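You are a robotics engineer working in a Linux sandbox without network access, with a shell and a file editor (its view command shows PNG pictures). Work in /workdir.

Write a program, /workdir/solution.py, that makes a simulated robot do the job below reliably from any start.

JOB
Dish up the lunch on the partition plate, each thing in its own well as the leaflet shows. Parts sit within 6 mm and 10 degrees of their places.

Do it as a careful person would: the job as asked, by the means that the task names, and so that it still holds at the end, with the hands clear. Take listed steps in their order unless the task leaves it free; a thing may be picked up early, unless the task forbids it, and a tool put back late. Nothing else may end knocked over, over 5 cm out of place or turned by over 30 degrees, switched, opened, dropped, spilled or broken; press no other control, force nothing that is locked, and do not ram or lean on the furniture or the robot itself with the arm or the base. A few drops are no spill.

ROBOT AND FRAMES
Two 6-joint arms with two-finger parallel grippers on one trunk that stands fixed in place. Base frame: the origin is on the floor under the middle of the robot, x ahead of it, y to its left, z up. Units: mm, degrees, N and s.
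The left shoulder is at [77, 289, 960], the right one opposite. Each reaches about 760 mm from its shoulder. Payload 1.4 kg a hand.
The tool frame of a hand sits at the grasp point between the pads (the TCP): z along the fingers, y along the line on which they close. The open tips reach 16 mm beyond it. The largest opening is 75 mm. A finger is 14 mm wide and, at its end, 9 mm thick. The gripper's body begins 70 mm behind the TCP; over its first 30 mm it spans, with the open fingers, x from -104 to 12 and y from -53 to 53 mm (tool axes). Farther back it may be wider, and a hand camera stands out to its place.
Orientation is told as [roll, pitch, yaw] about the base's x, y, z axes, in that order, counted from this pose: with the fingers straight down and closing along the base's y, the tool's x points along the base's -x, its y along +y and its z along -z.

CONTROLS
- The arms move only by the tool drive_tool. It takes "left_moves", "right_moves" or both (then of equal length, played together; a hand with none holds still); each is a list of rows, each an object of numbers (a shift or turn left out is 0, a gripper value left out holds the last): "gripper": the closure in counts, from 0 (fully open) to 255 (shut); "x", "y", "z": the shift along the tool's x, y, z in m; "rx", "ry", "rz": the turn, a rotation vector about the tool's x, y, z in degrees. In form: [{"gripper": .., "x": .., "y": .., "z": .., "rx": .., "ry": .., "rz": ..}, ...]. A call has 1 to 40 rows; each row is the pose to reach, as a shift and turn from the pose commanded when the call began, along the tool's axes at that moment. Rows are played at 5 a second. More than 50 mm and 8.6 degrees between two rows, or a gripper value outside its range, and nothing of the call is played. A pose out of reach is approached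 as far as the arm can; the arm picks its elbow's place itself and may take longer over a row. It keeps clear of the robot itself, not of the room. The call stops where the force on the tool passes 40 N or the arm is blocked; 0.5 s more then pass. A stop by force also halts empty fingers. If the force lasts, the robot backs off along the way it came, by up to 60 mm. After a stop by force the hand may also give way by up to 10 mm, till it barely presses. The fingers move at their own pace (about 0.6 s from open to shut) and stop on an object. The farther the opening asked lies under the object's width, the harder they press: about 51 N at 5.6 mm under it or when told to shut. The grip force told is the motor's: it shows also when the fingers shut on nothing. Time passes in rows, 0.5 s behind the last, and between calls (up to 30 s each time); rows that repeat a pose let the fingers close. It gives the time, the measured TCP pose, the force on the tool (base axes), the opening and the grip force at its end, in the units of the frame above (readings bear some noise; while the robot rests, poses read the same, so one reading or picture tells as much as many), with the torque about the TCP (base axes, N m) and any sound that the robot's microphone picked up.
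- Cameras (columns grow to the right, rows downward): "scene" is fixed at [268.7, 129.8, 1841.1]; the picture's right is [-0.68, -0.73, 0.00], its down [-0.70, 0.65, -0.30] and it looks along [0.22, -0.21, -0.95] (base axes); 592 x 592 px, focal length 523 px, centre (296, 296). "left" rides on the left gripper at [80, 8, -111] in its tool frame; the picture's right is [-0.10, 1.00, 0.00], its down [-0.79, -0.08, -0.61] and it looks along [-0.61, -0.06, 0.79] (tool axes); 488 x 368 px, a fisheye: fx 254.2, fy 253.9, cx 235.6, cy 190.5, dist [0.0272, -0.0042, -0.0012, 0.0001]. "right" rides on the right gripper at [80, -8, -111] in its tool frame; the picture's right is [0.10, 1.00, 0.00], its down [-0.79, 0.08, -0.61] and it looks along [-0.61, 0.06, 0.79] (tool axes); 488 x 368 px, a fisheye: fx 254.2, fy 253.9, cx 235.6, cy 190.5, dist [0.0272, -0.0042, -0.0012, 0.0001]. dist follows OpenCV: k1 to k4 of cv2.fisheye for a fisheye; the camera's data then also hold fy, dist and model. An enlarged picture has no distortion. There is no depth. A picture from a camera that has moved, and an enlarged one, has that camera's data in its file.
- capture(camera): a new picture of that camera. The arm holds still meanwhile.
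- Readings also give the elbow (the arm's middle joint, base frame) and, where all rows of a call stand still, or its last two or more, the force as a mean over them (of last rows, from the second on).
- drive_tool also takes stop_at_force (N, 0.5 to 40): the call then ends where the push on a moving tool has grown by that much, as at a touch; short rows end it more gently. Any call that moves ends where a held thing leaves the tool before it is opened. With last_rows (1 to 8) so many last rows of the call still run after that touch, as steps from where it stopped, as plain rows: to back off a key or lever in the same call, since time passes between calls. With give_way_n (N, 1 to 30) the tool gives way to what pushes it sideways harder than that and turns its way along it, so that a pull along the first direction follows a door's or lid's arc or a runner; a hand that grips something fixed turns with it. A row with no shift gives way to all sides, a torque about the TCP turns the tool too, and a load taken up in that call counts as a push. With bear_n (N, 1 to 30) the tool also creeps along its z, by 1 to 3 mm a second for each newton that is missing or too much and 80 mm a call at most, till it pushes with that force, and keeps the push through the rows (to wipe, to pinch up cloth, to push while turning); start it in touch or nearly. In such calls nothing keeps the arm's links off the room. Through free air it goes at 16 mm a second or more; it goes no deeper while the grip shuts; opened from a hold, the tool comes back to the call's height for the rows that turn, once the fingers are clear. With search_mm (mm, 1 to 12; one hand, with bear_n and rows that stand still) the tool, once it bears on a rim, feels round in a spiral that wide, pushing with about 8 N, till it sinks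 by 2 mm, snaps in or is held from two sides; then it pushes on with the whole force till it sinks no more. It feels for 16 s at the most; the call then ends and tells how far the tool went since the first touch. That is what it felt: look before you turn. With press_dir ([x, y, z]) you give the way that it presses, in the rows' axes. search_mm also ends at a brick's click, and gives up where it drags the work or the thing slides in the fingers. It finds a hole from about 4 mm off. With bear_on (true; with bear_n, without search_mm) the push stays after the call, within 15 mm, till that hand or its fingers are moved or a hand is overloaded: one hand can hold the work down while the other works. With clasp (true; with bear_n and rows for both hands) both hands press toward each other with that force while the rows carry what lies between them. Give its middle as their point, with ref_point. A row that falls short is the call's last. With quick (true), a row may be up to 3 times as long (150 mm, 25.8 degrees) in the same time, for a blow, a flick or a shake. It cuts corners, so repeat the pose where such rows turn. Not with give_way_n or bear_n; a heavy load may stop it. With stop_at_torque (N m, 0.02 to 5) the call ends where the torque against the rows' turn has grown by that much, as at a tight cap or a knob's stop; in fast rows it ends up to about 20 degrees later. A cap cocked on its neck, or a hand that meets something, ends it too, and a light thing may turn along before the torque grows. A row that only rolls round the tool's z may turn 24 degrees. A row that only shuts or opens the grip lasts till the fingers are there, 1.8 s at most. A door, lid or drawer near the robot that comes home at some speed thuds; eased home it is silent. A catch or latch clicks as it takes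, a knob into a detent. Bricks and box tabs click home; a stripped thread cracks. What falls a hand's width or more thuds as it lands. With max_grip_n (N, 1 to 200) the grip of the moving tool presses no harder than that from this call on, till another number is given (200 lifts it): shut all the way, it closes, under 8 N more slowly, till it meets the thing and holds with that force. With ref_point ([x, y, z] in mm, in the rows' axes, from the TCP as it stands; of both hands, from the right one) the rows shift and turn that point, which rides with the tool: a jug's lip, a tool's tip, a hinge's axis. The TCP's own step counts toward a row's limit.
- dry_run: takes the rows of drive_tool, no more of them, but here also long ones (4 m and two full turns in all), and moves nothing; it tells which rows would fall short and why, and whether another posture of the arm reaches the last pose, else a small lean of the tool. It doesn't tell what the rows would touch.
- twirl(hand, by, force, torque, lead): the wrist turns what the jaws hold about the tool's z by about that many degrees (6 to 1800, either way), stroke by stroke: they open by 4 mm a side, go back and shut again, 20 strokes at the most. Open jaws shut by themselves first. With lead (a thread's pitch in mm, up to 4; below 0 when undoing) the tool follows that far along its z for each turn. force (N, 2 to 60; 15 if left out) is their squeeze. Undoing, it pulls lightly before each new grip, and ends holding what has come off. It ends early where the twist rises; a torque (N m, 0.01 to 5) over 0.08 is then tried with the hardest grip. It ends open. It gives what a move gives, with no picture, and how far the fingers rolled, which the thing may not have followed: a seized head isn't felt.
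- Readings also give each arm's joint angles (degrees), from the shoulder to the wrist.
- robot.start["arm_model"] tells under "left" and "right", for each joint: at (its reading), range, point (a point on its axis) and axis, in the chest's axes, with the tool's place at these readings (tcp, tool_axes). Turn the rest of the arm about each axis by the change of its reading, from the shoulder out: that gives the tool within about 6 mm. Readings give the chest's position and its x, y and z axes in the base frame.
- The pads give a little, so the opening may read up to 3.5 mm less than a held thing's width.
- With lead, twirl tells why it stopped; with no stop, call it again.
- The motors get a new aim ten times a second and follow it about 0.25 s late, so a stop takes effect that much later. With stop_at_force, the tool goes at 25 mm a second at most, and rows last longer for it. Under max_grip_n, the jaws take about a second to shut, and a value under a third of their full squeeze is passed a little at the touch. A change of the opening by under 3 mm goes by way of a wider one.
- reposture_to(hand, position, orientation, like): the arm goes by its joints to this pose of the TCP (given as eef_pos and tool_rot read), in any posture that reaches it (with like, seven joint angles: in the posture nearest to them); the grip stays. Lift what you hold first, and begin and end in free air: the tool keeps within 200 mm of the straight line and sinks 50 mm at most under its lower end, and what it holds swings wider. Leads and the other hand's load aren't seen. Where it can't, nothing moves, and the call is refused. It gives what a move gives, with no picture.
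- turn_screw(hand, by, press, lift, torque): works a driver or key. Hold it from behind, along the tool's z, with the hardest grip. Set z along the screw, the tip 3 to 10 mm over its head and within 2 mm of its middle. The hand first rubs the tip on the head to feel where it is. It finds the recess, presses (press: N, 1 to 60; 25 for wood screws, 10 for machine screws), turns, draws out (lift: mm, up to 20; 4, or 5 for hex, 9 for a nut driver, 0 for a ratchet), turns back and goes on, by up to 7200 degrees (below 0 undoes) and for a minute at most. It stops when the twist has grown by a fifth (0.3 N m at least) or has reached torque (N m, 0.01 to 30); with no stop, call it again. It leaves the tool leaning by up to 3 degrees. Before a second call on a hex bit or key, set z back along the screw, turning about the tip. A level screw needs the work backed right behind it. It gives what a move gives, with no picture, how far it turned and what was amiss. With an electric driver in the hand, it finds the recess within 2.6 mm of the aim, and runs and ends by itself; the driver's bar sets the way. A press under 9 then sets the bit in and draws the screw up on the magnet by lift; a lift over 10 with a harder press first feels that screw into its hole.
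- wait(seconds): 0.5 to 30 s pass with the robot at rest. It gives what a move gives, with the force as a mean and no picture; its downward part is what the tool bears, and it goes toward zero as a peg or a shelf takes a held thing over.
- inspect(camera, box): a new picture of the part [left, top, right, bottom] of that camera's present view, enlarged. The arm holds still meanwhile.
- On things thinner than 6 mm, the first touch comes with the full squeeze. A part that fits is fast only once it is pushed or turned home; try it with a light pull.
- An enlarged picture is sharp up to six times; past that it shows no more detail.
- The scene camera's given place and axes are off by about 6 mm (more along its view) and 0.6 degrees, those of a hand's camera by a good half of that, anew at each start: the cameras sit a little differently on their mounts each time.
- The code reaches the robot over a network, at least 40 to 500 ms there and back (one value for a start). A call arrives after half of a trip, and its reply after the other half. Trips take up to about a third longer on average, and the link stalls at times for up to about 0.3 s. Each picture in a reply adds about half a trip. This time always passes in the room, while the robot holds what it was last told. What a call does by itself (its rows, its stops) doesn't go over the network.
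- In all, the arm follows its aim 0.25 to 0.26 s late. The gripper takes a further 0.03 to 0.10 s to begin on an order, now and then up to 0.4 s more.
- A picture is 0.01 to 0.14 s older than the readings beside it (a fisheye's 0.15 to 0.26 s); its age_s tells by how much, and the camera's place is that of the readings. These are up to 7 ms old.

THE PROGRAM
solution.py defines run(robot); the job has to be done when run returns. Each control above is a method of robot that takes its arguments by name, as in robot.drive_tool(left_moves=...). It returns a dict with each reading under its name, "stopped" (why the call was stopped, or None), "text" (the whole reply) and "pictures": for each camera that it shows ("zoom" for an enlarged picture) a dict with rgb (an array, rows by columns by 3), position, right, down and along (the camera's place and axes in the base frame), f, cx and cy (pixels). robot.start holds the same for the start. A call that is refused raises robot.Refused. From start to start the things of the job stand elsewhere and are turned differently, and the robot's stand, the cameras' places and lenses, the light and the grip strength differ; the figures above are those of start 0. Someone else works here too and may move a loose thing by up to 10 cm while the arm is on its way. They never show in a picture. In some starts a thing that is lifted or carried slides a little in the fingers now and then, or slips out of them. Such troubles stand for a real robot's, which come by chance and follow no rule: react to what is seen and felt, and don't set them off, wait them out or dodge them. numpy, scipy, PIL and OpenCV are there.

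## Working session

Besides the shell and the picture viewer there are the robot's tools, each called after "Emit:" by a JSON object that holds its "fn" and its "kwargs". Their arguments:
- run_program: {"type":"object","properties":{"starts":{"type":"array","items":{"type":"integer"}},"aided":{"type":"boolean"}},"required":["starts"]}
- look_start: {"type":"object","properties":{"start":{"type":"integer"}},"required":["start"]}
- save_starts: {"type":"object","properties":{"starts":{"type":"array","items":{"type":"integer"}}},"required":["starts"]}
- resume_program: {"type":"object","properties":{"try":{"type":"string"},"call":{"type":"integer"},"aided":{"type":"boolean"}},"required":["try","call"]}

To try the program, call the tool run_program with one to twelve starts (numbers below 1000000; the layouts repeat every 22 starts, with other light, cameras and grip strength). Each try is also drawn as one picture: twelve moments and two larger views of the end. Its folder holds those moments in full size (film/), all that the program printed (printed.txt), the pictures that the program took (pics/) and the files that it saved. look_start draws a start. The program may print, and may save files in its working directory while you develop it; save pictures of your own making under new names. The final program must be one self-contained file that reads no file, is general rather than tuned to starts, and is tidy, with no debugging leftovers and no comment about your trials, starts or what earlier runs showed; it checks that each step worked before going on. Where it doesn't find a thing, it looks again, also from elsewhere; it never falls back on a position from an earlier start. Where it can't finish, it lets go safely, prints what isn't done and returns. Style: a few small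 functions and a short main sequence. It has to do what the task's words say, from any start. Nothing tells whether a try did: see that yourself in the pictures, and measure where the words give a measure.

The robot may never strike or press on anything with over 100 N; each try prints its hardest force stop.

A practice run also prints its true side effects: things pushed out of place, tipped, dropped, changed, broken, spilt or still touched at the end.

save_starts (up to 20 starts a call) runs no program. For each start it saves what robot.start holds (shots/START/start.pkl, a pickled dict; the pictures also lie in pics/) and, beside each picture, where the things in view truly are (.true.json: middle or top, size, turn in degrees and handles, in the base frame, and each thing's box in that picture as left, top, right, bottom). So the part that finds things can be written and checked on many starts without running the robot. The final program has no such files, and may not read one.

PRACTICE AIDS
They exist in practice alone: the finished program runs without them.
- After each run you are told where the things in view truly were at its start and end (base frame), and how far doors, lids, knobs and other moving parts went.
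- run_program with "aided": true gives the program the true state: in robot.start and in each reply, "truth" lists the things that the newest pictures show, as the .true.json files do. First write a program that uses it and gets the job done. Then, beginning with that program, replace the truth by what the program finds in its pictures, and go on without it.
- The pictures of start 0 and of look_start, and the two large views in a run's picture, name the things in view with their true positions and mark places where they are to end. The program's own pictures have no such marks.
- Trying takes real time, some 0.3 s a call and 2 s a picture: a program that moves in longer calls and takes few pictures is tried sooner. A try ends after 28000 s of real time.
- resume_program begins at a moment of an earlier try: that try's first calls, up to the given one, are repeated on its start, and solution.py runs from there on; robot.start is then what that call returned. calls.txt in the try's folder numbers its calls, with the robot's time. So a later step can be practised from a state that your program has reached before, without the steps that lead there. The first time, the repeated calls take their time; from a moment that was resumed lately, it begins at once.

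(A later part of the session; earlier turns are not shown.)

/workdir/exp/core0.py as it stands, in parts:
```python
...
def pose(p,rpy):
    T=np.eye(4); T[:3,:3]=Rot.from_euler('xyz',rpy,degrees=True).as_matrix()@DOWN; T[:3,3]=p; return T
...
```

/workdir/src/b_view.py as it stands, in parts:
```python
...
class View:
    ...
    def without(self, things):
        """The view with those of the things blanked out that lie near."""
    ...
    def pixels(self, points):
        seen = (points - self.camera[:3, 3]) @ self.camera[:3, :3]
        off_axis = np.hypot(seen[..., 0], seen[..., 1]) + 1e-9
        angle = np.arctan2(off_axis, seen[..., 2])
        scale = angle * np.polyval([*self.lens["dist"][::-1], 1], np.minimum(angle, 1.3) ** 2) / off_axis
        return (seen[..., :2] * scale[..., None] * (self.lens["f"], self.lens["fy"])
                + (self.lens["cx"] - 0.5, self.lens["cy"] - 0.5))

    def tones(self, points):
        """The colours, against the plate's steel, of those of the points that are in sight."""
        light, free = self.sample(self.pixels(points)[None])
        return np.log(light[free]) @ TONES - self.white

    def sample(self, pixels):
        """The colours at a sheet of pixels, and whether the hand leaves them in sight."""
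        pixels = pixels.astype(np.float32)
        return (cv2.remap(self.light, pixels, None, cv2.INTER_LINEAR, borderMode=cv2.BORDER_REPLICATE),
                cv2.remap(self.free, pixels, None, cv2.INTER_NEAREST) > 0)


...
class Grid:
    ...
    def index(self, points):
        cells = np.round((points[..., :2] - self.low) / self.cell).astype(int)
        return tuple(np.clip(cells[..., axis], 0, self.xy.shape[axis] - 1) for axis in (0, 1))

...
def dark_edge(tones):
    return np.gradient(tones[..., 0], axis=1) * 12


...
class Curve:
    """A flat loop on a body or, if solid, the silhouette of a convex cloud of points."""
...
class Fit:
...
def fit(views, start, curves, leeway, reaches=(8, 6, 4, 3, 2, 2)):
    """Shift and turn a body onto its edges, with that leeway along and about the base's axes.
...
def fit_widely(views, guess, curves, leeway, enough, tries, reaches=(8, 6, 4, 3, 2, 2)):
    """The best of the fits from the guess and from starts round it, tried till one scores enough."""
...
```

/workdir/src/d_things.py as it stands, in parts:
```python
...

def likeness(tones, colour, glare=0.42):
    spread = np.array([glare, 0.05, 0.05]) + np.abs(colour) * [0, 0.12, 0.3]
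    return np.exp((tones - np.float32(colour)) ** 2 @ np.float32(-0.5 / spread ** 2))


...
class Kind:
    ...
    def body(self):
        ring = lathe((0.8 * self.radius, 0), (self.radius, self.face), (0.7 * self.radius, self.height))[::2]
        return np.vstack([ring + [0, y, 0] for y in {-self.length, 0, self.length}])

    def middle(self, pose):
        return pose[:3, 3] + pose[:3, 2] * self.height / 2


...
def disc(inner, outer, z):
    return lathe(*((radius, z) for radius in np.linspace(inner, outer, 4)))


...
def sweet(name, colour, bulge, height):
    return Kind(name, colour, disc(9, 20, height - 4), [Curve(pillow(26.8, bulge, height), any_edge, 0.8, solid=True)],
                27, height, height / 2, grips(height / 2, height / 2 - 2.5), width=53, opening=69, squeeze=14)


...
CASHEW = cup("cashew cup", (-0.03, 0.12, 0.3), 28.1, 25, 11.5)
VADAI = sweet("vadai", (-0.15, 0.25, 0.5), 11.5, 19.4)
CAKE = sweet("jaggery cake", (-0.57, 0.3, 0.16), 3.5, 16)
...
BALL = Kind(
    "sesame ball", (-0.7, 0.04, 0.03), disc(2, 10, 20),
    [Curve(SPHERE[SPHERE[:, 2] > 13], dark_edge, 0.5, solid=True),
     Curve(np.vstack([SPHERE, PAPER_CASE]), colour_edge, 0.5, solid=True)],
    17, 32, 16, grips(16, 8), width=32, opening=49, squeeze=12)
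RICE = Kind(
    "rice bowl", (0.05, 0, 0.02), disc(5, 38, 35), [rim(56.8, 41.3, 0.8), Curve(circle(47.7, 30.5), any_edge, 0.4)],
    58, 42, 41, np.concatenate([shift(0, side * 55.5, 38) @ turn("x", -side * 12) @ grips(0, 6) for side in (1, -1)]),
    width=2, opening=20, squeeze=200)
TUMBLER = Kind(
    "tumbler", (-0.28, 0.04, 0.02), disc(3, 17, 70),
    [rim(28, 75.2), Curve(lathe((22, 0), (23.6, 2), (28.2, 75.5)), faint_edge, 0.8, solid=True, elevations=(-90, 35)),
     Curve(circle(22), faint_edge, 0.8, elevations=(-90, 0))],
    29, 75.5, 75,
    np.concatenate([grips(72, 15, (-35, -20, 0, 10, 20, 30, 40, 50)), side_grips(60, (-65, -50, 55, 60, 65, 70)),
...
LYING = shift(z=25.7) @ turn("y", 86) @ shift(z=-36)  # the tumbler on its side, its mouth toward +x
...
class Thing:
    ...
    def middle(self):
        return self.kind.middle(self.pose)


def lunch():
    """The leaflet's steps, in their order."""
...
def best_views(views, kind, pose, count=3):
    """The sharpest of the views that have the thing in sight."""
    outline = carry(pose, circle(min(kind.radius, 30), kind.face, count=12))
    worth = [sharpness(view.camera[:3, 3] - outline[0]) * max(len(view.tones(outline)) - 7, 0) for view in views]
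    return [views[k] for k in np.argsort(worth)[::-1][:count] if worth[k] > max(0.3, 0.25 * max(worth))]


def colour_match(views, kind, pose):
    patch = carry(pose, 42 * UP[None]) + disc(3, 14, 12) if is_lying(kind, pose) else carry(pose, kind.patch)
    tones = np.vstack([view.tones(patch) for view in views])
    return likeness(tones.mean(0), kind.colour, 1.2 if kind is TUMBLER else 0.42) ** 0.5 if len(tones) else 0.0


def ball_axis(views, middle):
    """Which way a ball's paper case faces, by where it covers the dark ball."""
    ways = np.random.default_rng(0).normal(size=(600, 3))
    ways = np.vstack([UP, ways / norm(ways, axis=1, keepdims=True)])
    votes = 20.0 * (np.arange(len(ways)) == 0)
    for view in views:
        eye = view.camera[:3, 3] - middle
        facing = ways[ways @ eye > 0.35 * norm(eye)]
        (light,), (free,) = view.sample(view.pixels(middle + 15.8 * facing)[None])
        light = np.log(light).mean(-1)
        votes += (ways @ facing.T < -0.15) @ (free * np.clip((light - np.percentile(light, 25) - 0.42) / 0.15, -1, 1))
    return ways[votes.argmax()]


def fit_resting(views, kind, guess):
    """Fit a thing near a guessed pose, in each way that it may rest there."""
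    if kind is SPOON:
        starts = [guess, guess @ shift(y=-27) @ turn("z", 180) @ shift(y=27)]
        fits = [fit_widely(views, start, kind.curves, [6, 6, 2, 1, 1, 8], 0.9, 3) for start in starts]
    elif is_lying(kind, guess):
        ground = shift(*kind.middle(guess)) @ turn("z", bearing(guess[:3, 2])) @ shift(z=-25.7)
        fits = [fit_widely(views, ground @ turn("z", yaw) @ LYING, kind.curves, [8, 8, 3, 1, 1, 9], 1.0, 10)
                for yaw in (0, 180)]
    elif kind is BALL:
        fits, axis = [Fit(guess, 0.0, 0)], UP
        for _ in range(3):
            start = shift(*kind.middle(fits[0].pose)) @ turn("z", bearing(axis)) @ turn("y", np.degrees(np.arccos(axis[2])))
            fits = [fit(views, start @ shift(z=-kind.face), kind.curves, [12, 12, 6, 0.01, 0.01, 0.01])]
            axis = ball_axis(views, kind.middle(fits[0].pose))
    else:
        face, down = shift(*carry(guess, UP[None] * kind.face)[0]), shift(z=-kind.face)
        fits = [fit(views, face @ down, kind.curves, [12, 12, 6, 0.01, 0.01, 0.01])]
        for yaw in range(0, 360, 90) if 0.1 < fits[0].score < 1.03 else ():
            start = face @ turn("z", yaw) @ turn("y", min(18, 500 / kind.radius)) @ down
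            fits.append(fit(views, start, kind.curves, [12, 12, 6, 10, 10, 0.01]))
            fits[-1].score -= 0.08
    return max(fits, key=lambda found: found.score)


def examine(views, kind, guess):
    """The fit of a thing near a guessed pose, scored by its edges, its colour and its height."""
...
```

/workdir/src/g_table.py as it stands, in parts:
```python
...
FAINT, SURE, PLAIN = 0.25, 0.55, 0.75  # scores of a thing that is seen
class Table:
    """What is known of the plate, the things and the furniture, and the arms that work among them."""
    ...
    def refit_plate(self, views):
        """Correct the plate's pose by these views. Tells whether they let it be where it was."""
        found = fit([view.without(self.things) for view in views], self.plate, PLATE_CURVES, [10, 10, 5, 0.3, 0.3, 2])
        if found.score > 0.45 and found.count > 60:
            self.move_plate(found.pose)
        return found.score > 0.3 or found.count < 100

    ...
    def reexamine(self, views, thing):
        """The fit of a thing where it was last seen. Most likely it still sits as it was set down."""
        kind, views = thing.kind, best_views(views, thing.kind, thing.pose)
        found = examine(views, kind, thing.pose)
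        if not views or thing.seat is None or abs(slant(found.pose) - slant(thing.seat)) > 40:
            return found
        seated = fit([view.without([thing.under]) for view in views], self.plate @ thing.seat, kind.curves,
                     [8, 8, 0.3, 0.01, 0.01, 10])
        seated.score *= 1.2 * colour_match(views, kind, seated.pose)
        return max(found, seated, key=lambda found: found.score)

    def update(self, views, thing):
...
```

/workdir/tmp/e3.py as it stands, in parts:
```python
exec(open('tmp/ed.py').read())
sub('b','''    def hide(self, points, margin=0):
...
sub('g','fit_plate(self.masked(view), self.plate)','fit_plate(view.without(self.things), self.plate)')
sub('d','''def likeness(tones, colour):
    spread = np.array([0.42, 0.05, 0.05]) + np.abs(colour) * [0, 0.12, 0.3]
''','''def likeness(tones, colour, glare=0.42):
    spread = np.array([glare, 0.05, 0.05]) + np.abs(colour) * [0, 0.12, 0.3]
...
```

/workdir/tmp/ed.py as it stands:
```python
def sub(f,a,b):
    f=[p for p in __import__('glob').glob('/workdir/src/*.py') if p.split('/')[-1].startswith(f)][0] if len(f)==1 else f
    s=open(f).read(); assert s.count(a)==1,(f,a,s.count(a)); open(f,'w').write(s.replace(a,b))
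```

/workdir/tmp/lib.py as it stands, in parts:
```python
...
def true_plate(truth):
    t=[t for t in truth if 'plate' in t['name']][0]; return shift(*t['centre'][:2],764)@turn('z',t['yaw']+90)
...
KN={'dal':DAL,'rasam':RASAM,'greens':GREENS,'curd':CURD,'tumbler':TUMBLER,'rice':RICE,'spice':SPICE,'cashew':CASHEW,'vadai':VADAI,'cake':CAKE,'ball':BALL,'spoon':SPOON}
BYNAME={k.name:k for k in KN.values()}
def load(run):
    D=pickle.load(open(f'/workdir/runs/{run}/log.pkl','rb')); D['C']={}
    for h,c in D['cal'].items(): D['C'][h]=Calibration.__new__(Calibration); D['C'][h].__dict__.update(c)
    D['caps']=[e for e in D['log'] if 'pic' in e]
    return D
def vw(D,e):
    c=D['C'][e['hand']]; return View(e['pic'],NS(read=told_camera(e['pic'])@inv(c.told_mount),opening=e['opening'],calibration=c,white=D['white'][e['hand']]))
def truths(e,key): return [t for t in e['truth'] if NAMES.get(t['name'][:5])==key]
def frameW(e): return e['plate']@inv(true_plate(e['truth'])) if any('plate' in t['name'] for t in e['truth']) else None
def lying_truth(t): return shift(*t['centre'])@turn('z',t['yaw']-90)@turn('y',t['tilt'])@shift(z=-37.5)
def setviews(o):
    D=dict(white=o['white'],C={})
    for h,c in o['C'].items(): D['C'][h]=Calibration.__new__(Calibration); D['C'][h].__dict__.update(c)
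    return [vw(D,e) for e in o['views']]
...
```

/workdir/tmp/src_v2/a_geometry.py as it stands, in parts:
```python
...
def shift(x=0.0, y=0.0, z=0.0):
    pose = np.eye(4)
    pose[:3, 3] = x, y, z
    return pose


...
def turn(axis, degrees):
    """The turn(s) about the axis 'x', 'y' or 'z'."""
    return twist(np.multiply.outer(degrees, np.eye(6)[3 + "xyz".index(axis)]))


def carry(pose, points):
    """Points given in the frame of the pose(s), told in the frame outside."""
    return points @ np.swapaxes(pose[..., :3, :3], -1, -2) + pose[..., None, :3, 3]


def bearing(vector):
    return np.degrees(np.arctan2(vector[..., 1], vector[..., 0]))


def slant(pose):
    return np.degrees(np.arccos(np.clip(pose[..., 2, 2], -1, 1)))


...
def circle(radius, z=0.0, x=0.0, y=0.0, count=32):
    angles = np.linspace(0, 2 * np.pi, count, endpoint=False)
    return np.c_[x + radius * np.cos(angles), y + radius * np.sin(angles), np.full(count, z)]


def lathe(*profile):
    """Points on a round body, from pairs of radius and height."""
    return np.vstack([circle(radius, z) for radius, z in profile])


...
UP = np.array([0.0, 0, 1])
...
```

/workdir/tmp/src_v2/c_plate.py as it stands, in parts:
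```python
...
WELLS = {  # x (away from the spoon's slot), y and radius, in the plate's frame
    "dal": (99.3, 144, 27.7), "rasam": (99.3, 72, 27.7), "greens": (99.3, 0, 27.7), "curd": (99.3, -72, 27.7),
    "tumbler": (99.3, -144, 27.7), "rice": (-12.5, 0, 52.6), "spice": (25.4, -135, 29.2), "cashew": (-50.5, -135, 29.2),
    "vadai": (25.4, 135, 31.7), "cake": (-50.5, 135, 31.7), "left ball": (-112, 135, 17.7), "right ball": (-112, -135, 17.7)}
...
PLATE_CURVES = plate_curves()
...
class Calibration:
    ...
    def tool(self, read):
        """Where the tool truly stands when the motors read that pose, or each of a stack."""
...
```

View /workdir/tmp/o1.png

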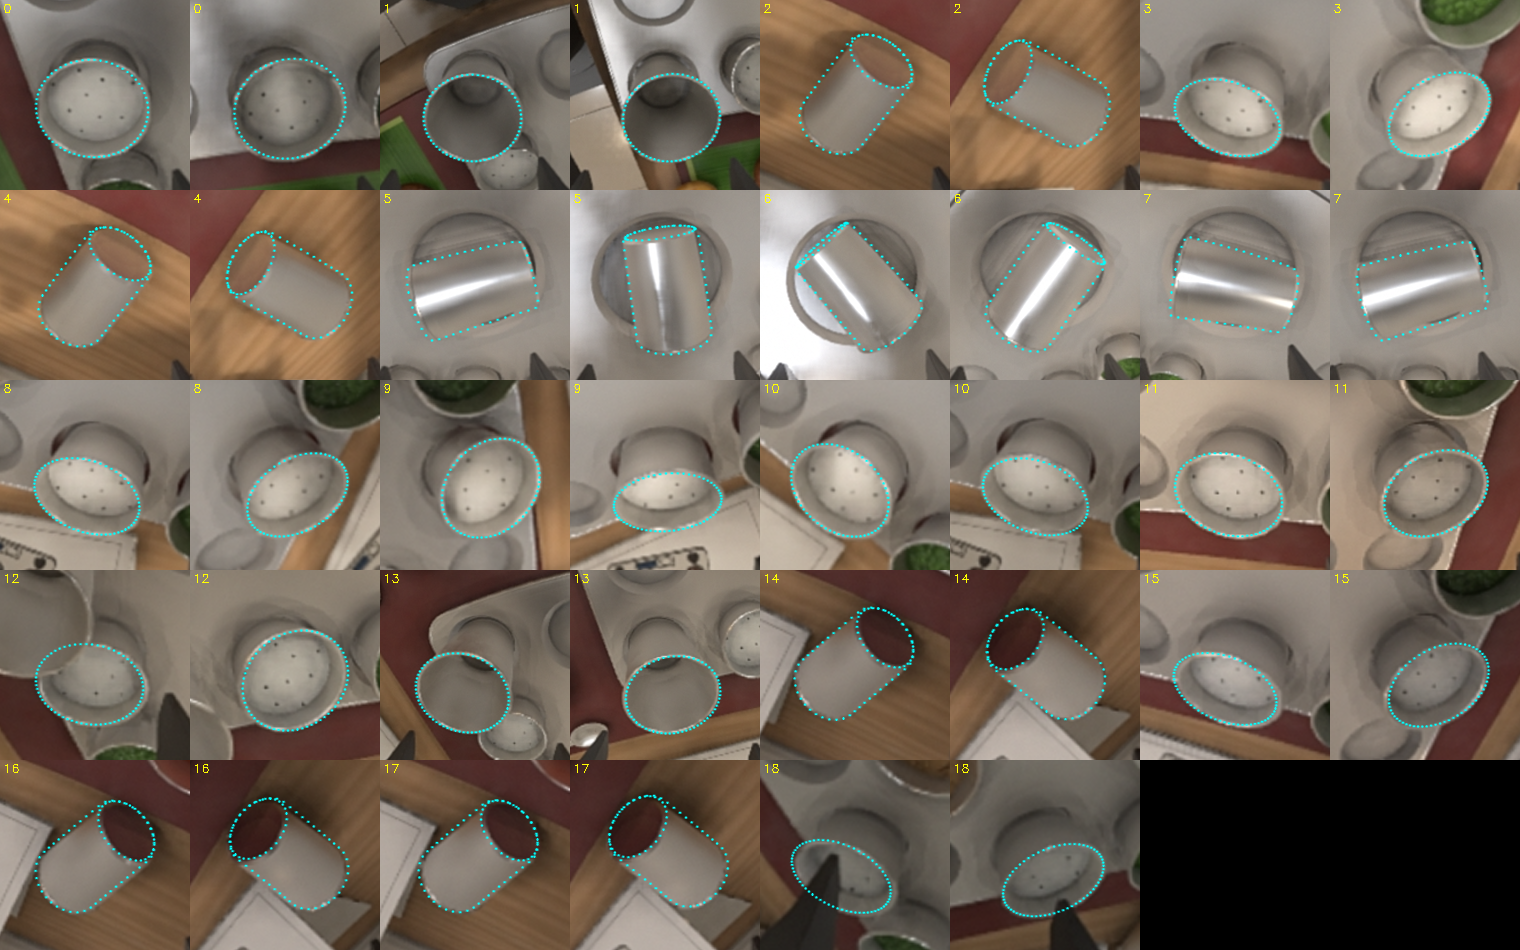

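```bash
cd /workdir; export NOMINAL=1 OMP_NUM_THREADS=1; cat > tmp/t48.py <<'EOF'
exec(open('tmp/lib.py').read())
S=[]
for run in '013_start2','013_start10':
    D=load(run); W=None; n={}
    for e in D['caps']:
        if not e['truth'] or e['plate'] is None: continue
        if frameW(e) is not None: W=frameW(e)
        T=truths(e,'tumbler')
        if not T or T[0]['tilt']<60 or e['call']<69: continue
        v=vw(D,e); P=W@lying_truth(T[0]); m=TUMBLER.middle(P)
        if norm(m-v.camera[:3,3])>300 or len(v.tones(carry(P,TUMBLER.body())))<46: continue
        k=(tuple(T[0]['centre']),tuple((v.tool[:3,3]//20).tolist()))
        if k in n: continue
        n[k]=1; on=norm(m[:2]-e['plate'][:2,3])<100
        if on:
            f=fit([v.without([Thing(TUMBLER,None,pose=P)])],e['plate'],PLATE_CURVES,[10,10,5,.3,.3,2])
            if f.score<.5 or frameW(e) is None: continue
            P=f.pose@inv(true_plate(e['truth']))@lying_truth(T[0])
        S.append((v,P,on))
print(len(S),sum(s[2] for s in S)); pickle.dump([(dict(v.__dict__,arm=None),P,on) for v,P,on in S],open('tmp/lying.pkl','wb'))
def trial(r0,r1,r2,h,bead=0):
    C=[Curve(lathe((r0,0),(r1,2),(r2,h)),faint_edge,.8,solid=True),Curve(circle(r0),faint_edge,.8,elevations=(-90,0))]
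    F=[(fit([v],P,C,[10,10,10,2,2,8]),P,on) for v,P,on in S]
    out=''
    for w in False,True:
        E=np.array([[f.score,*(TUMBLER.middle(f.pose)-TUMBLER.middle(P)),slant(f.pose)-slant(P)] for f,P,on in F if on==w]); out+=f' {np.median(E,0)}'
    print(r0,r1,r2,h,out)
for a in (22,23.6,28.2,75.5),(21.5,23,27.5,75.5),(21.5,23,27.5,74),(21,22.5,27.5,75),(21.5,23.5,27,75),(21,22.5,27,74),(22,23,28,74),(22,23.5,27.5,73): trial(*a)
EOF
python3 tmp/t48.py
```

```text
40 33
22 23.6 28.2 75.5  [ 0.88  3.71  1.35 -1.96 -1.07] [ 0.71  2.02  0.58 -2.07  0.04]
21.5 23 27.5 75.5  [ 0.9   1.02  1.4  -0.58 -1.2 ] [ 0.7   0.85  0.02 -0.58 -0.03]
21.5 23 27.5 74  [ 0.89  0.31  1.43  0.21 -1.17] [ 0.72 -0.64 -0.24  0.94 -0.01]
21 22.5 27.5 75  [ 0.9  -0.09  1.29  0.59 -0.71] [ 0.72 -0.01 -0.19  0.73 -0.05]
21.5 23.5 27 75  [ 0.87  0.51  1.22  0.35 -1.27] [ 0.65  0.57 -0.26 -0.03 -0.01]
21 22.5 27 74  [ 0.9  -1.24  1.99  1.64 -1.08] [ 0.71 -1.33 -0.04  2.32 -0.04]
22 23 28 74  [ 0.87  1.87  1.42 -0.82 -1.14] [ 0.74 -0.22 -0.15  0.08  0.06]
22 23.5 27.5 73  [ 0.81  0.89  1.63 -0.13 -1.28] [ 0.68 -1.03 -0.46  1.18  0.08]
```

```bash
cd /workdir; export NOMINAL=1 OMP_NUM_THREADS=1; cat > tmp/e4.py <<'EOF'
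exec(open('tmp/ed.py').read())
sub('d','lathe((22, 0), (23.6, 2), (28.2, 75.5))','lathe((21.3, 0), (22.8, 2), (27.6, 74.8))')
sub('d','Curve(circle(22), faint_edge','Curve(circle(21.3), faint_edge')
sub('d','carry(pose, 42 * UP[None]) + disc(3, 14, 12) if is_lying','kind.middle(pose) + disc(8, 20, 0) if is_lying')
sub('d','likeness(tones.mean(0), kind.colour, 1.2 if kind is TUMBLER else 0.42)','likeness(np.median(tones, 0), kind.colour, 1.0 if kind is TUMBLER else 0.42)')
sub('d','VADAI = sweet("vadai", (-0.15, 0.25, 0.5), 11.5, 19.4)','VADAI = sweet("vadai", (-0.15, 0.25, 0.5), 11.5, 19)')
EOF
python3 tmp/e4.py; cat > tmp/t47.py <<'EOF'
exec(open('tmp/lib.py').read())
SET=pickle.load(open('tmp/set_ball.pkl','rb'))
ways=np.random.default_rng(0).normal(size=(1200,3)); ways/=norm(ways,axis=1,keepdims=True)
def vote(views,middle,lim,thr,R=15.8):
    votes=np.zeros(len(ways))
    for view in views:
        eye=view.camera[:3,3]-middle; facing=ways[ways@eye>lim*norm(eye)]
        (light,),(free,)=view.sample(view.pixels(middle+R*facing)[None]); light=np.log(light).mean(-1)
        votes+=(ways@facing.T<-0.15)@(free*np.clip((light-np.percentile(light,25)-thr)/0.15,-1,1))
    k=votes.argmax(); return '%4.0f t%3.0f'%(votes[k],np.degrees(np.arccos(ways[k,2])))
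for o in SET:
    V=setviews(o); c=carry(o['W'],np.array([o['t']['centre']]))[0]; g=shift(*c-UP*16)
    f=fit(V,g,BALL.curves,[12,12,6,.01,.01,.01]); m=BALL.middle(f.pose)
    if o['ctx']!='mat' or o['t']['tilt']: print(o['run'][4:],o['call'],o['ctx'],o['t']['tilt'],'|'.join(vote(V,m,*a) for a in ((.35,.42),(.45,.42),(.45,.3),(.55,.3))))
EOF
python3 tmp/t47.py; python3 tmp/bench.py all | cut -c1-75 | paste - - 
```

```text
start1 620 well 0    2 t 54|   1 t 62|   3 t 56|   0 t 40
start1 644 plate 30   18 t 37|  13 t 37|  20 t 38|   9 t 38
start1 671 well 0    6 t 46|   1 t 56|   3 t 56|   0 t 40
start1 694 well 0    4 t 46|   2 t 56|   4 t 46|   0 t 40
start1 721 well 0   10 t 59|   2 t 59|  31 t 85|  24 t 98
start1 746 well 0    5 t 20|   0 t 16|   1 t 25|   0 t 16
start2 1058 well 0    0 t 37|   0 t 16|   0 t 16|   0 t 16
start2 1086 well 0   22 t 36|   6 t 32|  11 t 32|   1 t 41
start2 1671 well 0    5 t 18|   0 t 37|   0 t 10|   0 t 16
start2 1701 plate 22   12 t 32|   0 t 22|   5 t 32|   0 t 16
start2 1734 well 70    7 t 53|   2 t 53|   3 t 60|   1 t 64
start2 1744 well 70   68 t 68|  55 t 68|  57 t 64|  50 t 68
start2 1748 well 70   58 t 64|  39 t 64|  48 t 62|  28 t 62
start2 1875 well 73  387 t 73| 332 t 78| 341 t 78| 276 t 78
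start2 1879 well 73  365 t 78| 310 t 78| 315 t 78| 260 t 78
start2 1883 well 73  319 t 73| 266 t 73| 280 t 77| 227 t 77
start8 513 mat 72  117 t 75|  87 t 75|  90 t 75|  55 t 75
start8 541 plate 28   11 t 16|   3 t 16|   7 t 26|   0 t 16
start8 569 well 0   14 t 27|   4 t 27|  14 t 32|   0 t 16
start8 597 well 0   14 t 32|   1 t 29|   6 t 34|   0 t 16
start10 614 well 0    8 t 24|   2 t 38|   5 t 24|   0 t 16
start10 647 well 0    7 t 22|   0 t 22|   1 t 17|   0 t 16
ball     mat          n12 score min 0.73 med 1.12 | col min 0.85 | xy med 2	ball     plate        n 3 score min 0.86 med 0.87 | col min 0.88 | xy med 1
ball     well         n18 score min 0.56 med 1.00 | col min 0.79 | xy med 1	cake     mat          n10 score min 0.76 med 0.99 | col min 0.93 | xy med 2
cake     stack        n14 score min 1.06 med 1.19 | col min 0.91 | xy med 1	cake     well         n 9 score min 0.77 med 0.94 | col min 0.69 | xy med 1
cashew   mat          n 5 score min 0.93 med 1.04 | col min 0.97 | xy med 2	cashew   well         n 9 score min 0.92 med 1.03 | col min 0.95 | xy med 1
curd     mat          n 5 score min 0.87 med 0.94 | col min 0.85 | xy med 3	curd     well         n 9 score min 0.56 med 0.69 | col min 0.86 | xy med 0
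dal      mat          n 5 score min 0.72 med 0.91 | col min 0.66 | xy med 2	dal      well         n10 score min 1.04 med 1.10 | col min 0.86 | xy med 0
greens   mat          n 4 score min 1.05 med 1.05 | col min 0.98 | xy med 1	greens   well         n 5 score min 0.89 med 1.14 | col min 0.77 | xy med 0
rasam    mat          n 4 score min 0.66 med 0.83 | col min 0.62 | xy med 1	rasam    plate        n 1 score min 0.96 med 0.96 | col min 0.94 | xy med 0
rasam    well         n 7 score min 1.02 med 1.09 | col min 0.84 | xy med 0	rice     mat          n19 score min 0.25 med 0.87 | col min 0.88 | xy med 2
rice     well         n 4 score min 0.74 med 0.80 | col min 0.88 | xy med 0	spice    mat          n 5 score min 0.88 med 1.01 | col min 0.95 | xy med 1
spice    well         n 4 score min 1.08 med 1.15 | col min 0.96 | xy med 1	spoon    mat          n 6 score min 1.12 med 1.15 | col min 0.94 | xy med 2
spoon    well         n 4 score min 0.85 med 0.96 | col min 0.90 | xy med 0	tumbler  lying-mat    n 5 score min 0.82 med 0.83 | col min 0.85 | xy med 2
tumbler  lying-plate  n 3 score min 0.47 med 0.61 | col min 0.64 | xy med 0	tumbler  mat          n 2 score min 0.90 med 0.92 | col min 0.92 | xy med 2
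tumbler  well         n 2 score min 0.81 med 0.83 | col min 0.75 | xy med 1	vadai    mat          n10 score min 0.95 med 1.03 | col min 0.97 | xy med 2
vadai    plate        n 3 score min 0.95 med 0.98 | col min 0.94 | xy med 2	vadai    stack        n15 score min 1.10 med 1.15 | col min 0.91 | xy med 0
vadai    well         n 4 score min 1.11 med 1.13 | col min 0.97 | xy med 1	
```

```bash
cd /workdir; export NOMINAL=1 OMP_NUM_THREADS=1; cat > tmp/e5.py <<'EOF'
exec(open('tmp/ed.py').read())
sub('d','''def likeness(tones, colour, glare=0.42):
    spread = np.array([glare, 0.05, 0.05]) + np.abs(colour) * [0, 0.12, 0.3]
''','''def likeness(tones, colour):
    spread = np.array([0.42, 0.05, 0.05]) + np.abs(colour) * [0, 0.12, 0.3]
''')
sub('d','''    return likeness(np.median(tones, 0), kind.colour, 1.0 if kind is TUMBLER else 0.42) ** 0.5 if len(tones) else 0.0
''','''    weight = 0.15 if kind is TUMBLER else 0.5  # bare steel mirrors what is round it
    return likeness(tones.mean(0), kind.colour) ** weight if len(tones) else 0.0
''')
sub('d','votes = 20.0 * (np.arange(len(ways)) == 0)','votes = 10.0 * (np.arange(len(ways)) == 0)')
sub('d','ways @ eye > 0.35 * norm(eye)','ways @ eye > 0.45 * norm(eye)')
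sub('d','''            fits = [fit(views, start @ shift(z=-kind.face), kind.curves, [12, 12, 6, 0.01, 0.01, 0.01])]
''','''            fits = [fit(views, start @ shift(z=-kind.face), kind.curves, [12, 12, 6] + [0.01 if axis[2] == 1 else 4] * 3)]
''')
sub('d','''        for yaw in range(0, 360, 90) if 0.1 < fits[0].score < 1.03 else ():
            start = face @ turn("z", yaw) @ turn("y", min(18, 500 / kind.radius)) @ down
            fits.append(fit(views, start, kind.curves, [12, 12, 6, 10, 10, 0.01]))
            fits[-1].score -= 0.08
''','''        for tilt, first, enough in (min(18, 500 / kind.radius), 0, 1.03), (20, 45, 0.7):
            for yaw in range(first, 360, 90) if 0.15 < max(found.score for found in fits) < enough else ():
                fits.append(fit(views, face @ turn("z", yaw) @ turn("y", tilt) @ down, kind.curves, [12, 12, 6, 10, 10, 1]))
                fits[-1].score -= 0.08
''')
EOF
python3 tmp/e5.py; python3 tmp/bench.py rice,tumbler,ball | cut -c1-125; cat > tmp/t49.py <<'EOF'
exec(open('tmp/lib.py').read())
SET=pickle.load(open('tmp/set.pkl','rb')); R={}
for o in SET:
    if o['ctx'] not in('well','stack','lying-plate'): continue
    V=setviews(o); T=Table.__new__(Table); T.plate=o['plate']; T.things=[Thing(BYNAME[n],None,pose=p) for n,p,_ in o['things']]; T.refit_plate(V)
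    L=lunch(); ly=Thing(TUMBLER,shift(*WELLS['rice'][:2],-10)@turn('z',o['call']*37)@LYING)
    for x,(n,p,placed) in zip(L+[ly],o['things']+[o['things'][5]]):
        x.seat=x.well; x.pose=T.plate@x.well
        if p is None or norm(p[:2,3]-x.pose[:2,3])<50 and x is not ly or (x is ly and (o['run']=='013_start2' or placed or norm(p[:2,3]-x.pose[:2,3])<80)): continue
        if any(q is not None and norm(q[:2,3]-x.pose[:2,3])<30 for m,q,_ in o['things']) and not x.under: continue
        if x.under:
            x.under.pose=T.plate@x.under.well
            if not any(q is not None and norm(q[:3,3]-x.under.pose[:3,3])<10 for m,q,_ in o['things']): continue
            if any(q is not None and norm(q[:3,3]-x.pose[:3,3])<10 for m,q,_ in o['things']): continue
        if not best_views(V,x.kind,x.pose): continue
        f=T.reexamine(V,x); R.setdefault(x.kind.name+(' upper' if x.under else '')+(' lying' if x is ly else ''),[]).append(f.score)
for k,r in R.items(): print(k,len(r),np.sort(r)[-4:].round(2))
EOF
python3 tmp/t49.py
```

```text
ball     mat          n12 score min 1.01 med 1.13 | col min 0.86 | xy med 2.4 max 6.1 | z med 2.5 max 5.3 | tilt max 6
ball     plate        n 3 score min 0.86 med 0.87 | col min 0.88 | xy med 1.9 max 3.0 | z med 1.7 max 4.5 | tilt max 30
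ball     well         n18 score min 0.61 med 1.00 | col min 0.79 | xy med 1.2 max 4.3 | z med -0.0 max 9.6 | tilt max 70
rice     mat          n19 score min 0.65 med 0.87 | col min 0.91 | xy med 2.2 max 4.9 | z med -0.9 max 2.0 | tilt max 1
rice     well         n 4 score min 0.75 med 0.81 | col min 0.90 | xy med 0.6 max 1.0 | z med 0.0 max 0.0 | tilt max 0
tumbler  lying-mat    n 5 score min 0.92 med 0.94 | col min 0.94 | xy med 2.0 max 2.9 | z med -1.1 max 1.5 | tilt max 2
tumbler  lying-plate  n 3 score min 0.60 med 0.71 | col min 0.80 | xy med 0.7 max 1.0 | z med 0.8 max 0.9 | tilt max 0
tumbler  mat          n 2 score min 0.95 med 0.95 | col min 0.95 | xy med 2.4 max 3.0 | z med -0.5 max 1.0 | tilt max 0
tumbler  well         n 2 score min 0.91 med 0.95 | col min 0.92 | xy med 1.2 max 1.5 | z med 0.7 max 0.7 | tilt max 0
rasam cup 5 [0. 0. 0. 0.]
greens cup 9 [0. 0. 0. 0.]
vadai 27 [0.01 0.01 0.01 0.01]
jaggery cake 21 [0.01 0.01 0.02 0.02]
sesame ball 84 [0.56 0.56 0.57 0.62]
curd cup 9 [0.14 0.18 0.29 0.38]
rice bowl 37 [0.28 0.29 0.29 0.31]
spice powder cup 16 [0.01 0.01 0.01 0.01]
cashew cup 28 [0.15 0.18 0.18 0.24]
spoon 43 [0.   0.   0.   0.01]
tumbler lying 12 [0.39 0.39 0.44 0.46]
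tumbler 16 [0.19 0.21 0.21 0.25]
vadai upper 12 [0.85 0.86 0.9  0.91]
jaggery cake upper 14 [0.75 0.76 0.8  0.83]
```

```bash
cd /workdir; export NOMINAL=1 OMP_NUM_THREADS=1; cat >> tmp/t49.py <<'EOF'
EOF
sed -i "s/        f=T.reexamine(V,x); R.setdefault/        f=T.reexamine(V,x)\n        if x.under: print('z%.0f'%(inv(x.pose)@f.pose)[2,3],end=' ')\n        if x.kind is BALL and f.score>.45: print('ball',np.vstack([v.tones(carry(f.pose,BALL.patch)) for v in best_views(V,BALL,x.pose)]).mean(0),'%.2f'%f.score)\n        R.setdefault/" tmp/t49.py; python3 tmp/t49.py | head -30 | cut -c1-150; python3 - <<'EOF'
exec(open('tmp/lib.py').read())
for o in pickle.load(open('tmp/set_ball.pkl','rb')):
    V=setviews(o); c=carry(o['W'],np.array([o['t']['centre']]))[0]; f=examine(V,BALL,shift(*c-UP*16))
    print(o['ctx'][0],o['t']['tilt'],np.vstack([v.tones(carry(f.pose,BALL.patch)) for v in V]).mean(0),end='; ')
EOF
```

```text
ball [-0.58  0.    0.  ] 0.56
ball [-0.47  0.   -0.  ] 0.53
ball [-0.42  0.01  0.01] 0.56
z-6 z-2 z2 ball [-0.32 -0.   -0.  ] 0.47
z-2 z-1 ball [-0.31 -0.   -0.  ] 0.46
z-4 z-2 ball [-0.32 -0.   -0.  ] 0.48
z-3 z-5 ball [-0.34 -0.   -0.  ] 0.48
z-1 ball [-0.32 -0.   -0.  ] 0.48
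z-9 z-9 ball [-0.32 -0.   -0.  ] 0.47
ball [-0.49  0.    0.  ] 0.57
ball [-0.33  0.02  0.02] 0.47
z-18 z-16 z-13 z-0 z-0 ball [-0.55  0.04  0.  ] 0.55
ball [-0.3   0.02  0.01] 0.50
ball [-0.43  0.02  0.  ] 0.62
ball [-0.35  0.05  0.02] 0.47
ball [-0.3   0.05  0.  ] 0.45
ball [-0.28  0.01 -0.  ] 0.51
ball [-0.28  0.01 -0.  ] 0.51
z-16 z0 z-6 z-0 ball [-0.4   0.04  0.03] 0.48
z-18 ball [-0.37  0.01 -0.01] 0.47
z-0 z-13 z-0 ball [-0.37  0.01 -0.  ] 0.48
z-0 ball [-0.36  0.   -0.  ] 0.46
rasam cup 5 [0. 0. 0. 0.]
greens cup 9 [0. 0. 0. 0.]
vadai 27 [0.01 0.01 0.01 0.01]
jaggery cake 21 [0.01 0.01 0.02 0.02]
sesame ball 84 [0.56 0.56 0.57 0.62]
curd cup 9 [0.14 0.18 0.29 0.38]
rice bowl 37 [0.28 0.29 0.29 0.31]
spice powder cup 16 [0.01 0.01 0.01 0.01]
m 0 [-0.66  0.05  0.04]; m 0 [-0.57  0.05  0.03]; w 0 [-0.68  0.04  0.02]; p 30 [-0.7   0.05  0.02]; w 0 [-0.73  0.04  0.02]; w 0 [-0.73  0.04  0.01]; m 0 [-0.57  0.05  0.03]; w 0 [-0.65  0.04  0.02]; w 0 [-0.7   0.05  0.02]; m 0 [-0.5   0.04  0.02]; w 0 [-0.68  0.06  0.03]; m 0 [-0.62  0.08  0.05]; w 0 [-0.58  0.07  0.05]; w 0 [-0.71  0.07  0.05]; p 22 [-0.6   0.07  0.05]; w 70 [-0.63  0.07  0.05]; w 70 [-0.56  0.08  0.05]; w 70 [-0.55  0.08  0.06]; w 73 [-0.54  0.08  0.06]; w 73 [-0.53  0.08  0.06]; w 73 [-0.64  0.07  0.05]; m 0 [-0.59  0.04  0.02]; m 72 [-0.57  0.03  0.  ]; m 0 [-0.63  0.03  0.01]; p 28 [-0.68  0.04  0.02]; w 0 [-0.79  0.04  0.01]; m 0 [-0.56  0.04  0.02]; w 0 [-0.62  0.04  0.02]; m 0 [-0.63  0.04  0.02]; m 0 [-0.66  0.05  0.03]; w 0 [-0.83  0.04  0.01]; m 0 [-0.61  0.04  0.02]; w 0 [-0.67  0.04  0.02]; 
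```

```bash
cd /workdir; export NOMINAL=1 OMP_NUM_THREADS=1; cat > tmp/e6.py <<'EOF'
exec(open('tmp/ed.py').read())
sub('b','return np.gradient(tones[..., 0], axis=1) * 12','return np.gradient(tones[..., 0], axis=1) * 16 - 0.4')
sub('d','"sesame ball", (-0.7, 0.04, 0.03)','"sesame ball", (-0.66, 0.05, 0.03)')
sub('g','''        if not views or thing.seat is None or abs(slant(found.pose) - slant(thing.seat)) > 40:
            return found
        seated = fit([view.without([thing.under]) for view in views], self.plate @ thing.seat, kind.curves,
                     [8, 8, 0.3, 0.01, 0.01, 10])
        seated.score *= 1.2 * colour_match(views, kind, seated.pose)
        return max(found, seated, key=lambda found: found.score)
''','''        fits = [examine(views, kind, thing.pose)]
        if views and thing.seat is not None and abs(slant(fits[0].pose) - slant(thing.seat)) < 40:
            for one in filter(None, (thing, thing.under)):
                fits.append(fit([view.without([one.under]) for view in views], self.plate @ one.seat, kind.curves,
                                [8, 8, 0.3, 0.01, 0.01, 10]))
                fits[-1].score *= 1.2 * colour_match(views, kind, fits[-1].pose)
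        return max(fits, key=lambda found: found.score)
''')
sub('g','''        found = examine(views, kind, thing.pose)
        fits''','''        fits''')
s=open('tmp/bench.py').read().replace("        f=T.reexamine","        if x.under: x.under.seat=x.under.well\n        f=T.reexamine"); open('tmp/bench.py','w').write(s)
s=open('tmp/t49.py').read().replace("        f=T.reexamine","        if x.under: x.under.seat=x.under.well\n        f=T.reexamine").replace("if x.kind is BALL and f.score>.45","if 0"); open('tmp/t49.py','w').write(s)
EOF
python3 tmp/e6.py; python3 tmp/t49.py | grep 'z-\|ball'| cut -c1-250; python3 tmp/bench.py ball,cake,vadai | cut -c1-125
```

```text
z-19 z-19 z-16 z-19 z-16 z-19 z-16 z-19 z-16 z-19 z-16 z-16 z-19 z-19 z-16 z-0 z-0 z-19 z-19 z-16 z-16 z-19 z-19 z-16 z-16 z-16 rasam cup 5 [0. 0. 0. 0.]
sesame ball 84 [0.51 0.52 0.52 0.59]
ball     mat          n12 score min 0.94 med 1.12 | col min 0.91 | xy med 2.4 max 6.1 | z med 2.9 max 5.4 | tilt max 6
ball     plate        n 3 score min 0.87 med 0.88 | col min 0.94 | xy med 1.9 max 3.1 | z med 1.6 max 4.5 | tilt max 30
ball     well         n18 score min 0.62 med 0.98 | col min 0.85 | xy med 1.2 max 4.4 | z med -0.0 max 9.8 | tilt max 70
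cake     mat          n10 score min 0.77 med 0.98 | col min 0.95 | xy med 2.6 max 6.2 | z med 1.8 max 4.1 | tilt max 0
cake     stack        n14 score min 1.06 med 1.18 | col min 0.95 | xy med 1.0 max 2.8 | z med 0.0 max 0.0 | tilt max 0
cake     well         n 9 score min 0.79 med 0.95 | col min 0.81 | xy med 1.2 max 3.0 | z med 0.0 max 0.0 | tilt max 0
vadai    mat          n10 score min 0.97 med 1.03 | col min 0.98 | xy med 2.5 max 4.9 | z med -0.5 max 2.4 | tilt max 1
vadai    plate        n 3 score min 0.95 med 0.98 | col min 0.95 | xy med 2.2 max 2.6 | z med -1.5 max 1.9 | tilt max 0
vadai    stack        n15 score min 1.10 med 1.15 | col min 0.93 | xy med 0.8 max 1.3 | z med 0.5 max 0.5 | tilt max 0
vadai    well         n 4 score min 1.11 med 1.13 | col min 0.97 | xy med 1.3 max 1.8 | z med 0.5 max 0.5 | tilt max 0
```

```bash
cd /workdir; export NOMINAL=1 OMP_NUM_THREADS=1; python3 - <<'EOF'
exec(open('tmp/ed.py').read())
sub('d','dark_edge, 0.5, solid','dark_edge, 0.55, solid'); sub('d','colour_edge, 0.5, solid','colour_edge, 0.55, solid')
EOF
cat > tmp/t50.py <<'EOF'
exec(open('tmp/lib.py').read())
H=pickle.load(open('tmp/holds.pkl','rb')); R={}
for o in H:
    kind=BYNAME[o['name']]; key=[k for k in KN if KN[k] is kind][0]
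    V=setviews(o); E=o['views']; l=E[-1]; tool=inv(l['plate'])@V[-1].tool
    if not any('plate' in t['name'] for t in l['truth']): continue
    mid=lambda hold: carry(tool@inv(hold),UP[None]*kind.height/2)[0]
    C=[(carry(inv(true_plate(l['truth'])),np.array([t['centre']]))[0],t['tilt']) for t in truths(l,key)]
    c,tl=min(C,key=lambda c:norm(c[0]-mid(l['after'][1])))
    h0=E[1]['before'][1]; Z=turn('z',bearing(tool[:3,1])-90)[:3,:3]
    if abs(slant(tool@inv(h0))-tl)>8 and kind is not RICE: continue
    under=[Thing(kind,None,pose=p) for n,p,placed in l['things'] if n==kind.name and placed and key in('vadai','cake')]
    v=V[-1].without(under); g=v.tool@inv(h0); row=[]
    F=[Fit(g,0,0)]+[fit([v],g,kind.curves,lw,(6,4,3,2,2)) for lw in ([.3,.3,8,.4,.4,2],[.6,.6,8,.7,.7,2],[1.2,1.2,8,1.5,1.5,2])]+[fit_widely([v],g,kind.curves,[3,3,3,4,4,4],PLAIN,8)]
    for f in F:
        h=inv(f.pose)@v.tool; e=(mid(h)-c)@Z; row.append([f.score,norm(e[:2]),abs(e[2]),abs(slant(tool@inv(h))-tl)])
    R.setdefault('cups' if key in('dal','rasam','greens','curd') else 'dishes' if key in('spice','cashew') else key,[]).append(row)
for n,r in R.items():
    r=np.array(r); print(n,len(r))
    for k in range(5): print('   ',k,'score %.2f %.2f | xy %.1f %.1f | z %.1f %.1f | t %.1f %.1f'%(r[:,k,0].min(),np.median(r[:,k,0]),*[f(r[:,k,j]) for j in(1,2,3) for f in(np.mean,np.max)]),'gain of free max %.2f'%(r[:,4,0]-r[:,k,0]).max())
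EOF
python3 tmp/t50.py
```

```text
cups 16
    0 score 0.00 0.00 | xy 1.0 2.3 | z 1.0 2.5 | t 0.4 1.0 gain of free max 1.02
    1 score 0.33 0.73 | xy 1.0 2.3 | z 0.9 2.2 | t 0.4 0.9 gain of free max 0.55
    2 score 0.38 0.84 | xy 1.0 2.5 | z 0.9 2.3 | t 0.4 0.8 gain of free max 0.28
    3 score 0.44 0.88 | xy 0.9 2.6 | z 0.9 2.4 | t 0.5 0.9 gain of free max 0.06
    4 score 0.48 0.89 | xy 1.1 4.8 | z 0.9 3.3 | t 0.9 7.3 gain of free max 0.00
tumbler 3
    0 score 0.00 0.00 | xy 2.8 4.9 | z 0.8 1.4 | t 1.1 2.3 gain of free max 0.98
    1 score 0.56 0.62 | xy 2.8 4.8 | z 0.4 0.6 | t 1.1 2.3 gain of free max 0.23
    2 score 0.62 0.62 | xy 2.7 4.7 | z 0.3 0.5 | t 0.9 2.2 gain of free max 0.23
    3 score 0.66 0.79 | xy 2.5 4.3 | z 0.3 0.4 | t 0.9 1.8 gain of free max 0.09
    4 score 0.75 0.85 | xy 2.1 3.5 | z 0.2 0.4 | t 0.6 1.1 gain of free max 0.00
rice 8
    0 score 0.00 0.00 | xy 3.7 7.2 | z 11.4 23.9 | t 8.5 20.3 gain of free max 0.85
    1 score 0.12 0.27 | xy 3.7 7.2 | z 10.6 24.4 | t 8.5 20.3 gain of free max 0.43
    2 score 0.11 0.27 | xy 3.6 7.2 | z 10.4 22.4 | t 8.4 20.2 gain of free max 0.42
    3 score 0.12 0.33 | xy 3.3 7.0 | z 10.7 23.9 | t 8.3 19.8 gain of free max 0.39
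    4 score 0.32 0.45 | xy 3.5 9.3 | z 10.4 23.9 | t 6.1 16.2 gain of free max 0.00
dishes 8
    0 score 0.00 0.00 | xy 1.4 2.6 | z 0.6 1.8 | t 0.5 0.7 gain of free max 0.96
    1 score 0.23 0.52 | xy 1.4 2.6 | z 1.3 2.7 | t 0.5 0.8 gain of free max 0.52
    2 score 0.34 0.61 | xy 1.3 2.5 | z 1.2 2.6 | t 0.5 1.0 gain of free max 0.32
    3 score 0.41 0.67 | xy 1.2 2.4 | z 1.2 2.4 | t 0.7 1.2 gain of free max 0.08
    4 score 0.50 0.72 | xy 1.7 4.1 | z 1.8 4.8 | t 1.6 6.5 gain of free max 0.00
vadai 15
    0 score 0.00 0.00 | xy 2.2 7.2 | z 1.5 4.4 | t 0.7 3.5 gain of free max 1.14
    1 score 0.28 0.83 | xy 2.2 7.2 | z 1.2 4.8 | t 0.7 3.4 gain of free max 0.63
    2 score 0.27 0.83 | xy 2.2 7.2 | z 1.2 4.9 | t 0.7 3.4 gain of free max 0.64
    3 score 0.29 0.88 | xy 2.3 7.0 | z 1.2 4.9 | t 0.7 3.4 gain of free max 0.62
    4 score 0.81 1.01 | xy 2.3 4.5 | z 1.2 3.7 | t 1.1 2.8 gain of free max 0.00
cake 15
    0 score 0.00 0.00 | xy 1.8 3.8 | z 2.0 5.6 | t 1.1 6.5 gain of free max 1.13
    1 score 0.50 0.66 | xy 1.8 3.8 | z 1.2 4.2 | t 1.1 6.5 gain of free max 0.53
    2 score 0.48 0.68 | xy 1.7 3.8 | z 1.2 4.2 | t 1.1 6.6 gain of free max 0.55
    3 score 0.53 0.77 | xy 1.7 3.9 | z 1.1 4.4 | t 1.1 6.7 gain of free max 0.33
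    4 score 0.66 0.84 | xy 2.0 5.0 | z 0.7 2.2 | t 1.4 4.2 gain of free max 0.00
spoon 4
    0 score 0.00 0.00 | xy 3.7 4.8 | z 1.3 1.6 | t 1.4 2.9 gain of free max 1.08
    1 score 0.46 0.51 | xy 3.7 4.8 | z 2.4 2.9 | t 1.4 2.9 gain of free max 0.14
    2 score 0.44 0.51 | xy 3.7 4.8 | z 2.4 3.0 | t 1.3 2.9 gain of free max 0.13
    3 score 0.45 0.51 | xy 3.6 4.7 | z 2.5 3.1 | t 1.3 2.9 gain of free max 0.13
    4 score 0.54 0.64 | xy 3.1 4.7 | z 2.5 3.1 | t 1.3 2.7 gain of free max 0.00
ball 9
    0 score 0.00 0.00 | xy 1.5 2.2 | z 1.8 4.3 | t 0.5 1.1 gain of free max 1.02
    1 score 0.44 0.62 | xy 1.5 2.1 | z 2.4 7.1 | t 0.5 1.1 gain of free max 0.39
    2 score 0.43 0.62 | xy 1.5 2.1 | z 2.4 6.5 | t 0.5 1.0 gain of free max 0.38
    3 score 0.41 0.63 | xy 1.5 2.2 | z 2.3 4.9 | t 0.4 1.0 gain of free max 0.39
    4 score 0.79 0.90 | xy 3.5 8.3 | z 2.4 6.4 | t 4.6 7.3 gain of free max 0.00
```

```bash
cd /workdir; export NOMINAL=1 OMP_NUM_THREADS=1; python3 - <<'EOF'
s=open('tmp/t50.py').read()
a=s.index('    F=[Fit(g'); b=s.index('    for f in F:')
s=s[:a]+'''    F=[Fit(g,0,0)]
    for tl_ in (0.3,1.5):
        f=fit_widely([v],g,kind.curves,[3,3,3,tl_,tl_,3],PLAIN,8); F.append(f)
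        ray=kind.middle(f.pose)-v.camera[:3,3]; ray/=norm(ray); d=kind.middle(f.pose)-kind.middle(g); Wt=np.array([1/1.5,1/1.5,1/3])**2
        F.append(Fit(shift(*-ray*(ray*Wt@d)/(ray*Wt@ray+1/9))@f.pose,f.score,0))
'''+s[b:]
s=s.replace("if abs(slant(tool@inv(h0))-tl)>8 and kind is not RICE: continue","if abs(slant(tool@inv(h0))-tl)>8 or kind is RICE: continue")
open('tmp/t51.py','w').write(s)
EOF
python3 tmp/t51.py | cut -c1-62
```

```text
cups 16
    0 score 0.00 0.00 | xy 1.0 2.3 | z 1.0 2.5 | t 0.4 1.0 gai
    1 score 0.41 0.86 | xy 1.5 6.5 | z 1.1 2.5 | t 0.4 0.8 gai
    2 score 0.41 0.86 | xy 0.8 2.8 | z 0.7 1.6 | t 0.4 0.8 gai
    3 score 0.49 0.89 | xy 0.9 3.1 | z 0.9 2.0 | t 0.4 0.9 gai
    4 score 0.49 0.89 | xy 0.7 1.9 | z 0.7 1.5 | t 0.4 0.9 gai
tumbler 3
    0 score 0.00 0.00 | xy 2.8 4.9 | z 0.8 1.4 | t 1.1 2.3 gai
    1 score 0.69 0.77 | xy 2.3 3.8 | z 0.3 0.8 | t 1.1 1.8 gai
    2 score 0.69 0.77 | xy 2.5 4.6 | z 0.2 0.4 | t 1.1 1.8 gai
    3 score 0.75 0.83 | xy 2.1 3.4 | z 0.2 0.4 | t 0.6 1.1 gai
    4 score 0.75 0.83 | xy 2.5 4.5 | z 0.3 0.6 | t 0.6 1.1 gai
dishes 8
    0 score 0.00 0.00 | xy 1.4 2.6 | z 0.6 1.8 | t 0.5 0.7 gai
    1 score 0.42 0.69 | xy 1.7 3.7 | z 1.6 3.3 | t 0.6 1.1 gai
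    2 score 0.42 0.69 | xy 1.3 2.5 | z 1.0 2.1 | t 0.6 1.1 gai
    3 score 0.49 0.71 | xy 1.6 4.1 | z 1.2 2.3 | t 1.0 2.3 gai
    4 score 0.49 0.71 | xy 1.5 2.8 | z 1.0 1.6 | t 1.0 2.3 gai
vadai 15
    0 score 0.00 0.00 | xy 2.2 7.2 | z 1.5 4.4 | t 0.7 3.5 gai
    1 score 0.82 0.98 | xy 2.9 5.2 | z 1.2 3.6 | t 0.7 3.4 gai
    2 score 0.82 0.98 | xy 2.4 6.1 | z 1.2 4.7 | t 0.7 3.4 gai
    3 score 0.83 1.01 | xy 2.7 4.6 | z 1.1 3.5 | t 0.8 3.0 gai
    4 score 0.83 1.01 | xy 2.4 6.1 | z 1.2 4.8 | t 0.8 3.0 gai
cake 15
    0 score 0.00 0.00 | xy 1.8 3.8 | z 2.0 5.6 | t 1.1 6.5 gai
    1 score 0.58 0.84 | xy 2.7 6.1 | z 1.1 3.3 | t 1.1 6.3 gai
    2 score 0.58 0.84 | xy 1.9 3.9 | z 1.2 3.6 | t 1.1 6.3 gai
    3 score 0.62 0.88 | xy 2.3 5.4 | z 1.1 2.7 | t 1.2 5.0 gai
    4 score 0.62 0.88 | xy 1.8 4.0 | z 1.2 3.3 | t 1.2 5.0 gai
spoon 4
    0 score 0.00 0.00 | xy 3.7 4.8 | z 1.3 1.6 | t 1.4 2.9 gai
    1 score 0.56 0.63 | xy 2.6 6.3 | z 1.7 2.4 | t 1.3 3.2 gai
    2 score 0.56 0.63 | xy 4.0 6.7 | z 2.0 2.8 | t 1.3 3.2 gai
    3 score 0.55 0.62 | xy 2.7 6.3 | z 1.5 2.3 | t 1.2 3.0 gai
    4 score 0.55 0.62 | xy 3.9 6.7 | z 1.8 3.0 | t 1.2 3.0 gai
ball 9
    0 score 0.00 0.00 | xy 1.5 2.2 | z 1.8 4.3 | t 0.5 1.1 gai
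    1 score 0.64 0.78 | xy 7.3 14.1 | z 3.1 7.1 | t 0.4 1.0 ga
    2 score 0.64 0.78 | xy 2.5 4.4 | z 1.6 3.9 | t 0.4 1.0 gai
    3 score 0.74 0.81 | xy 5.6 12.0 | z 2.8 6.8 | t 1.5 3.0 ga
    4 score 0.74 0.81 | xy 2.2 3.6 | z 1.4 3.9 | t 1.5 3.0 gai
```

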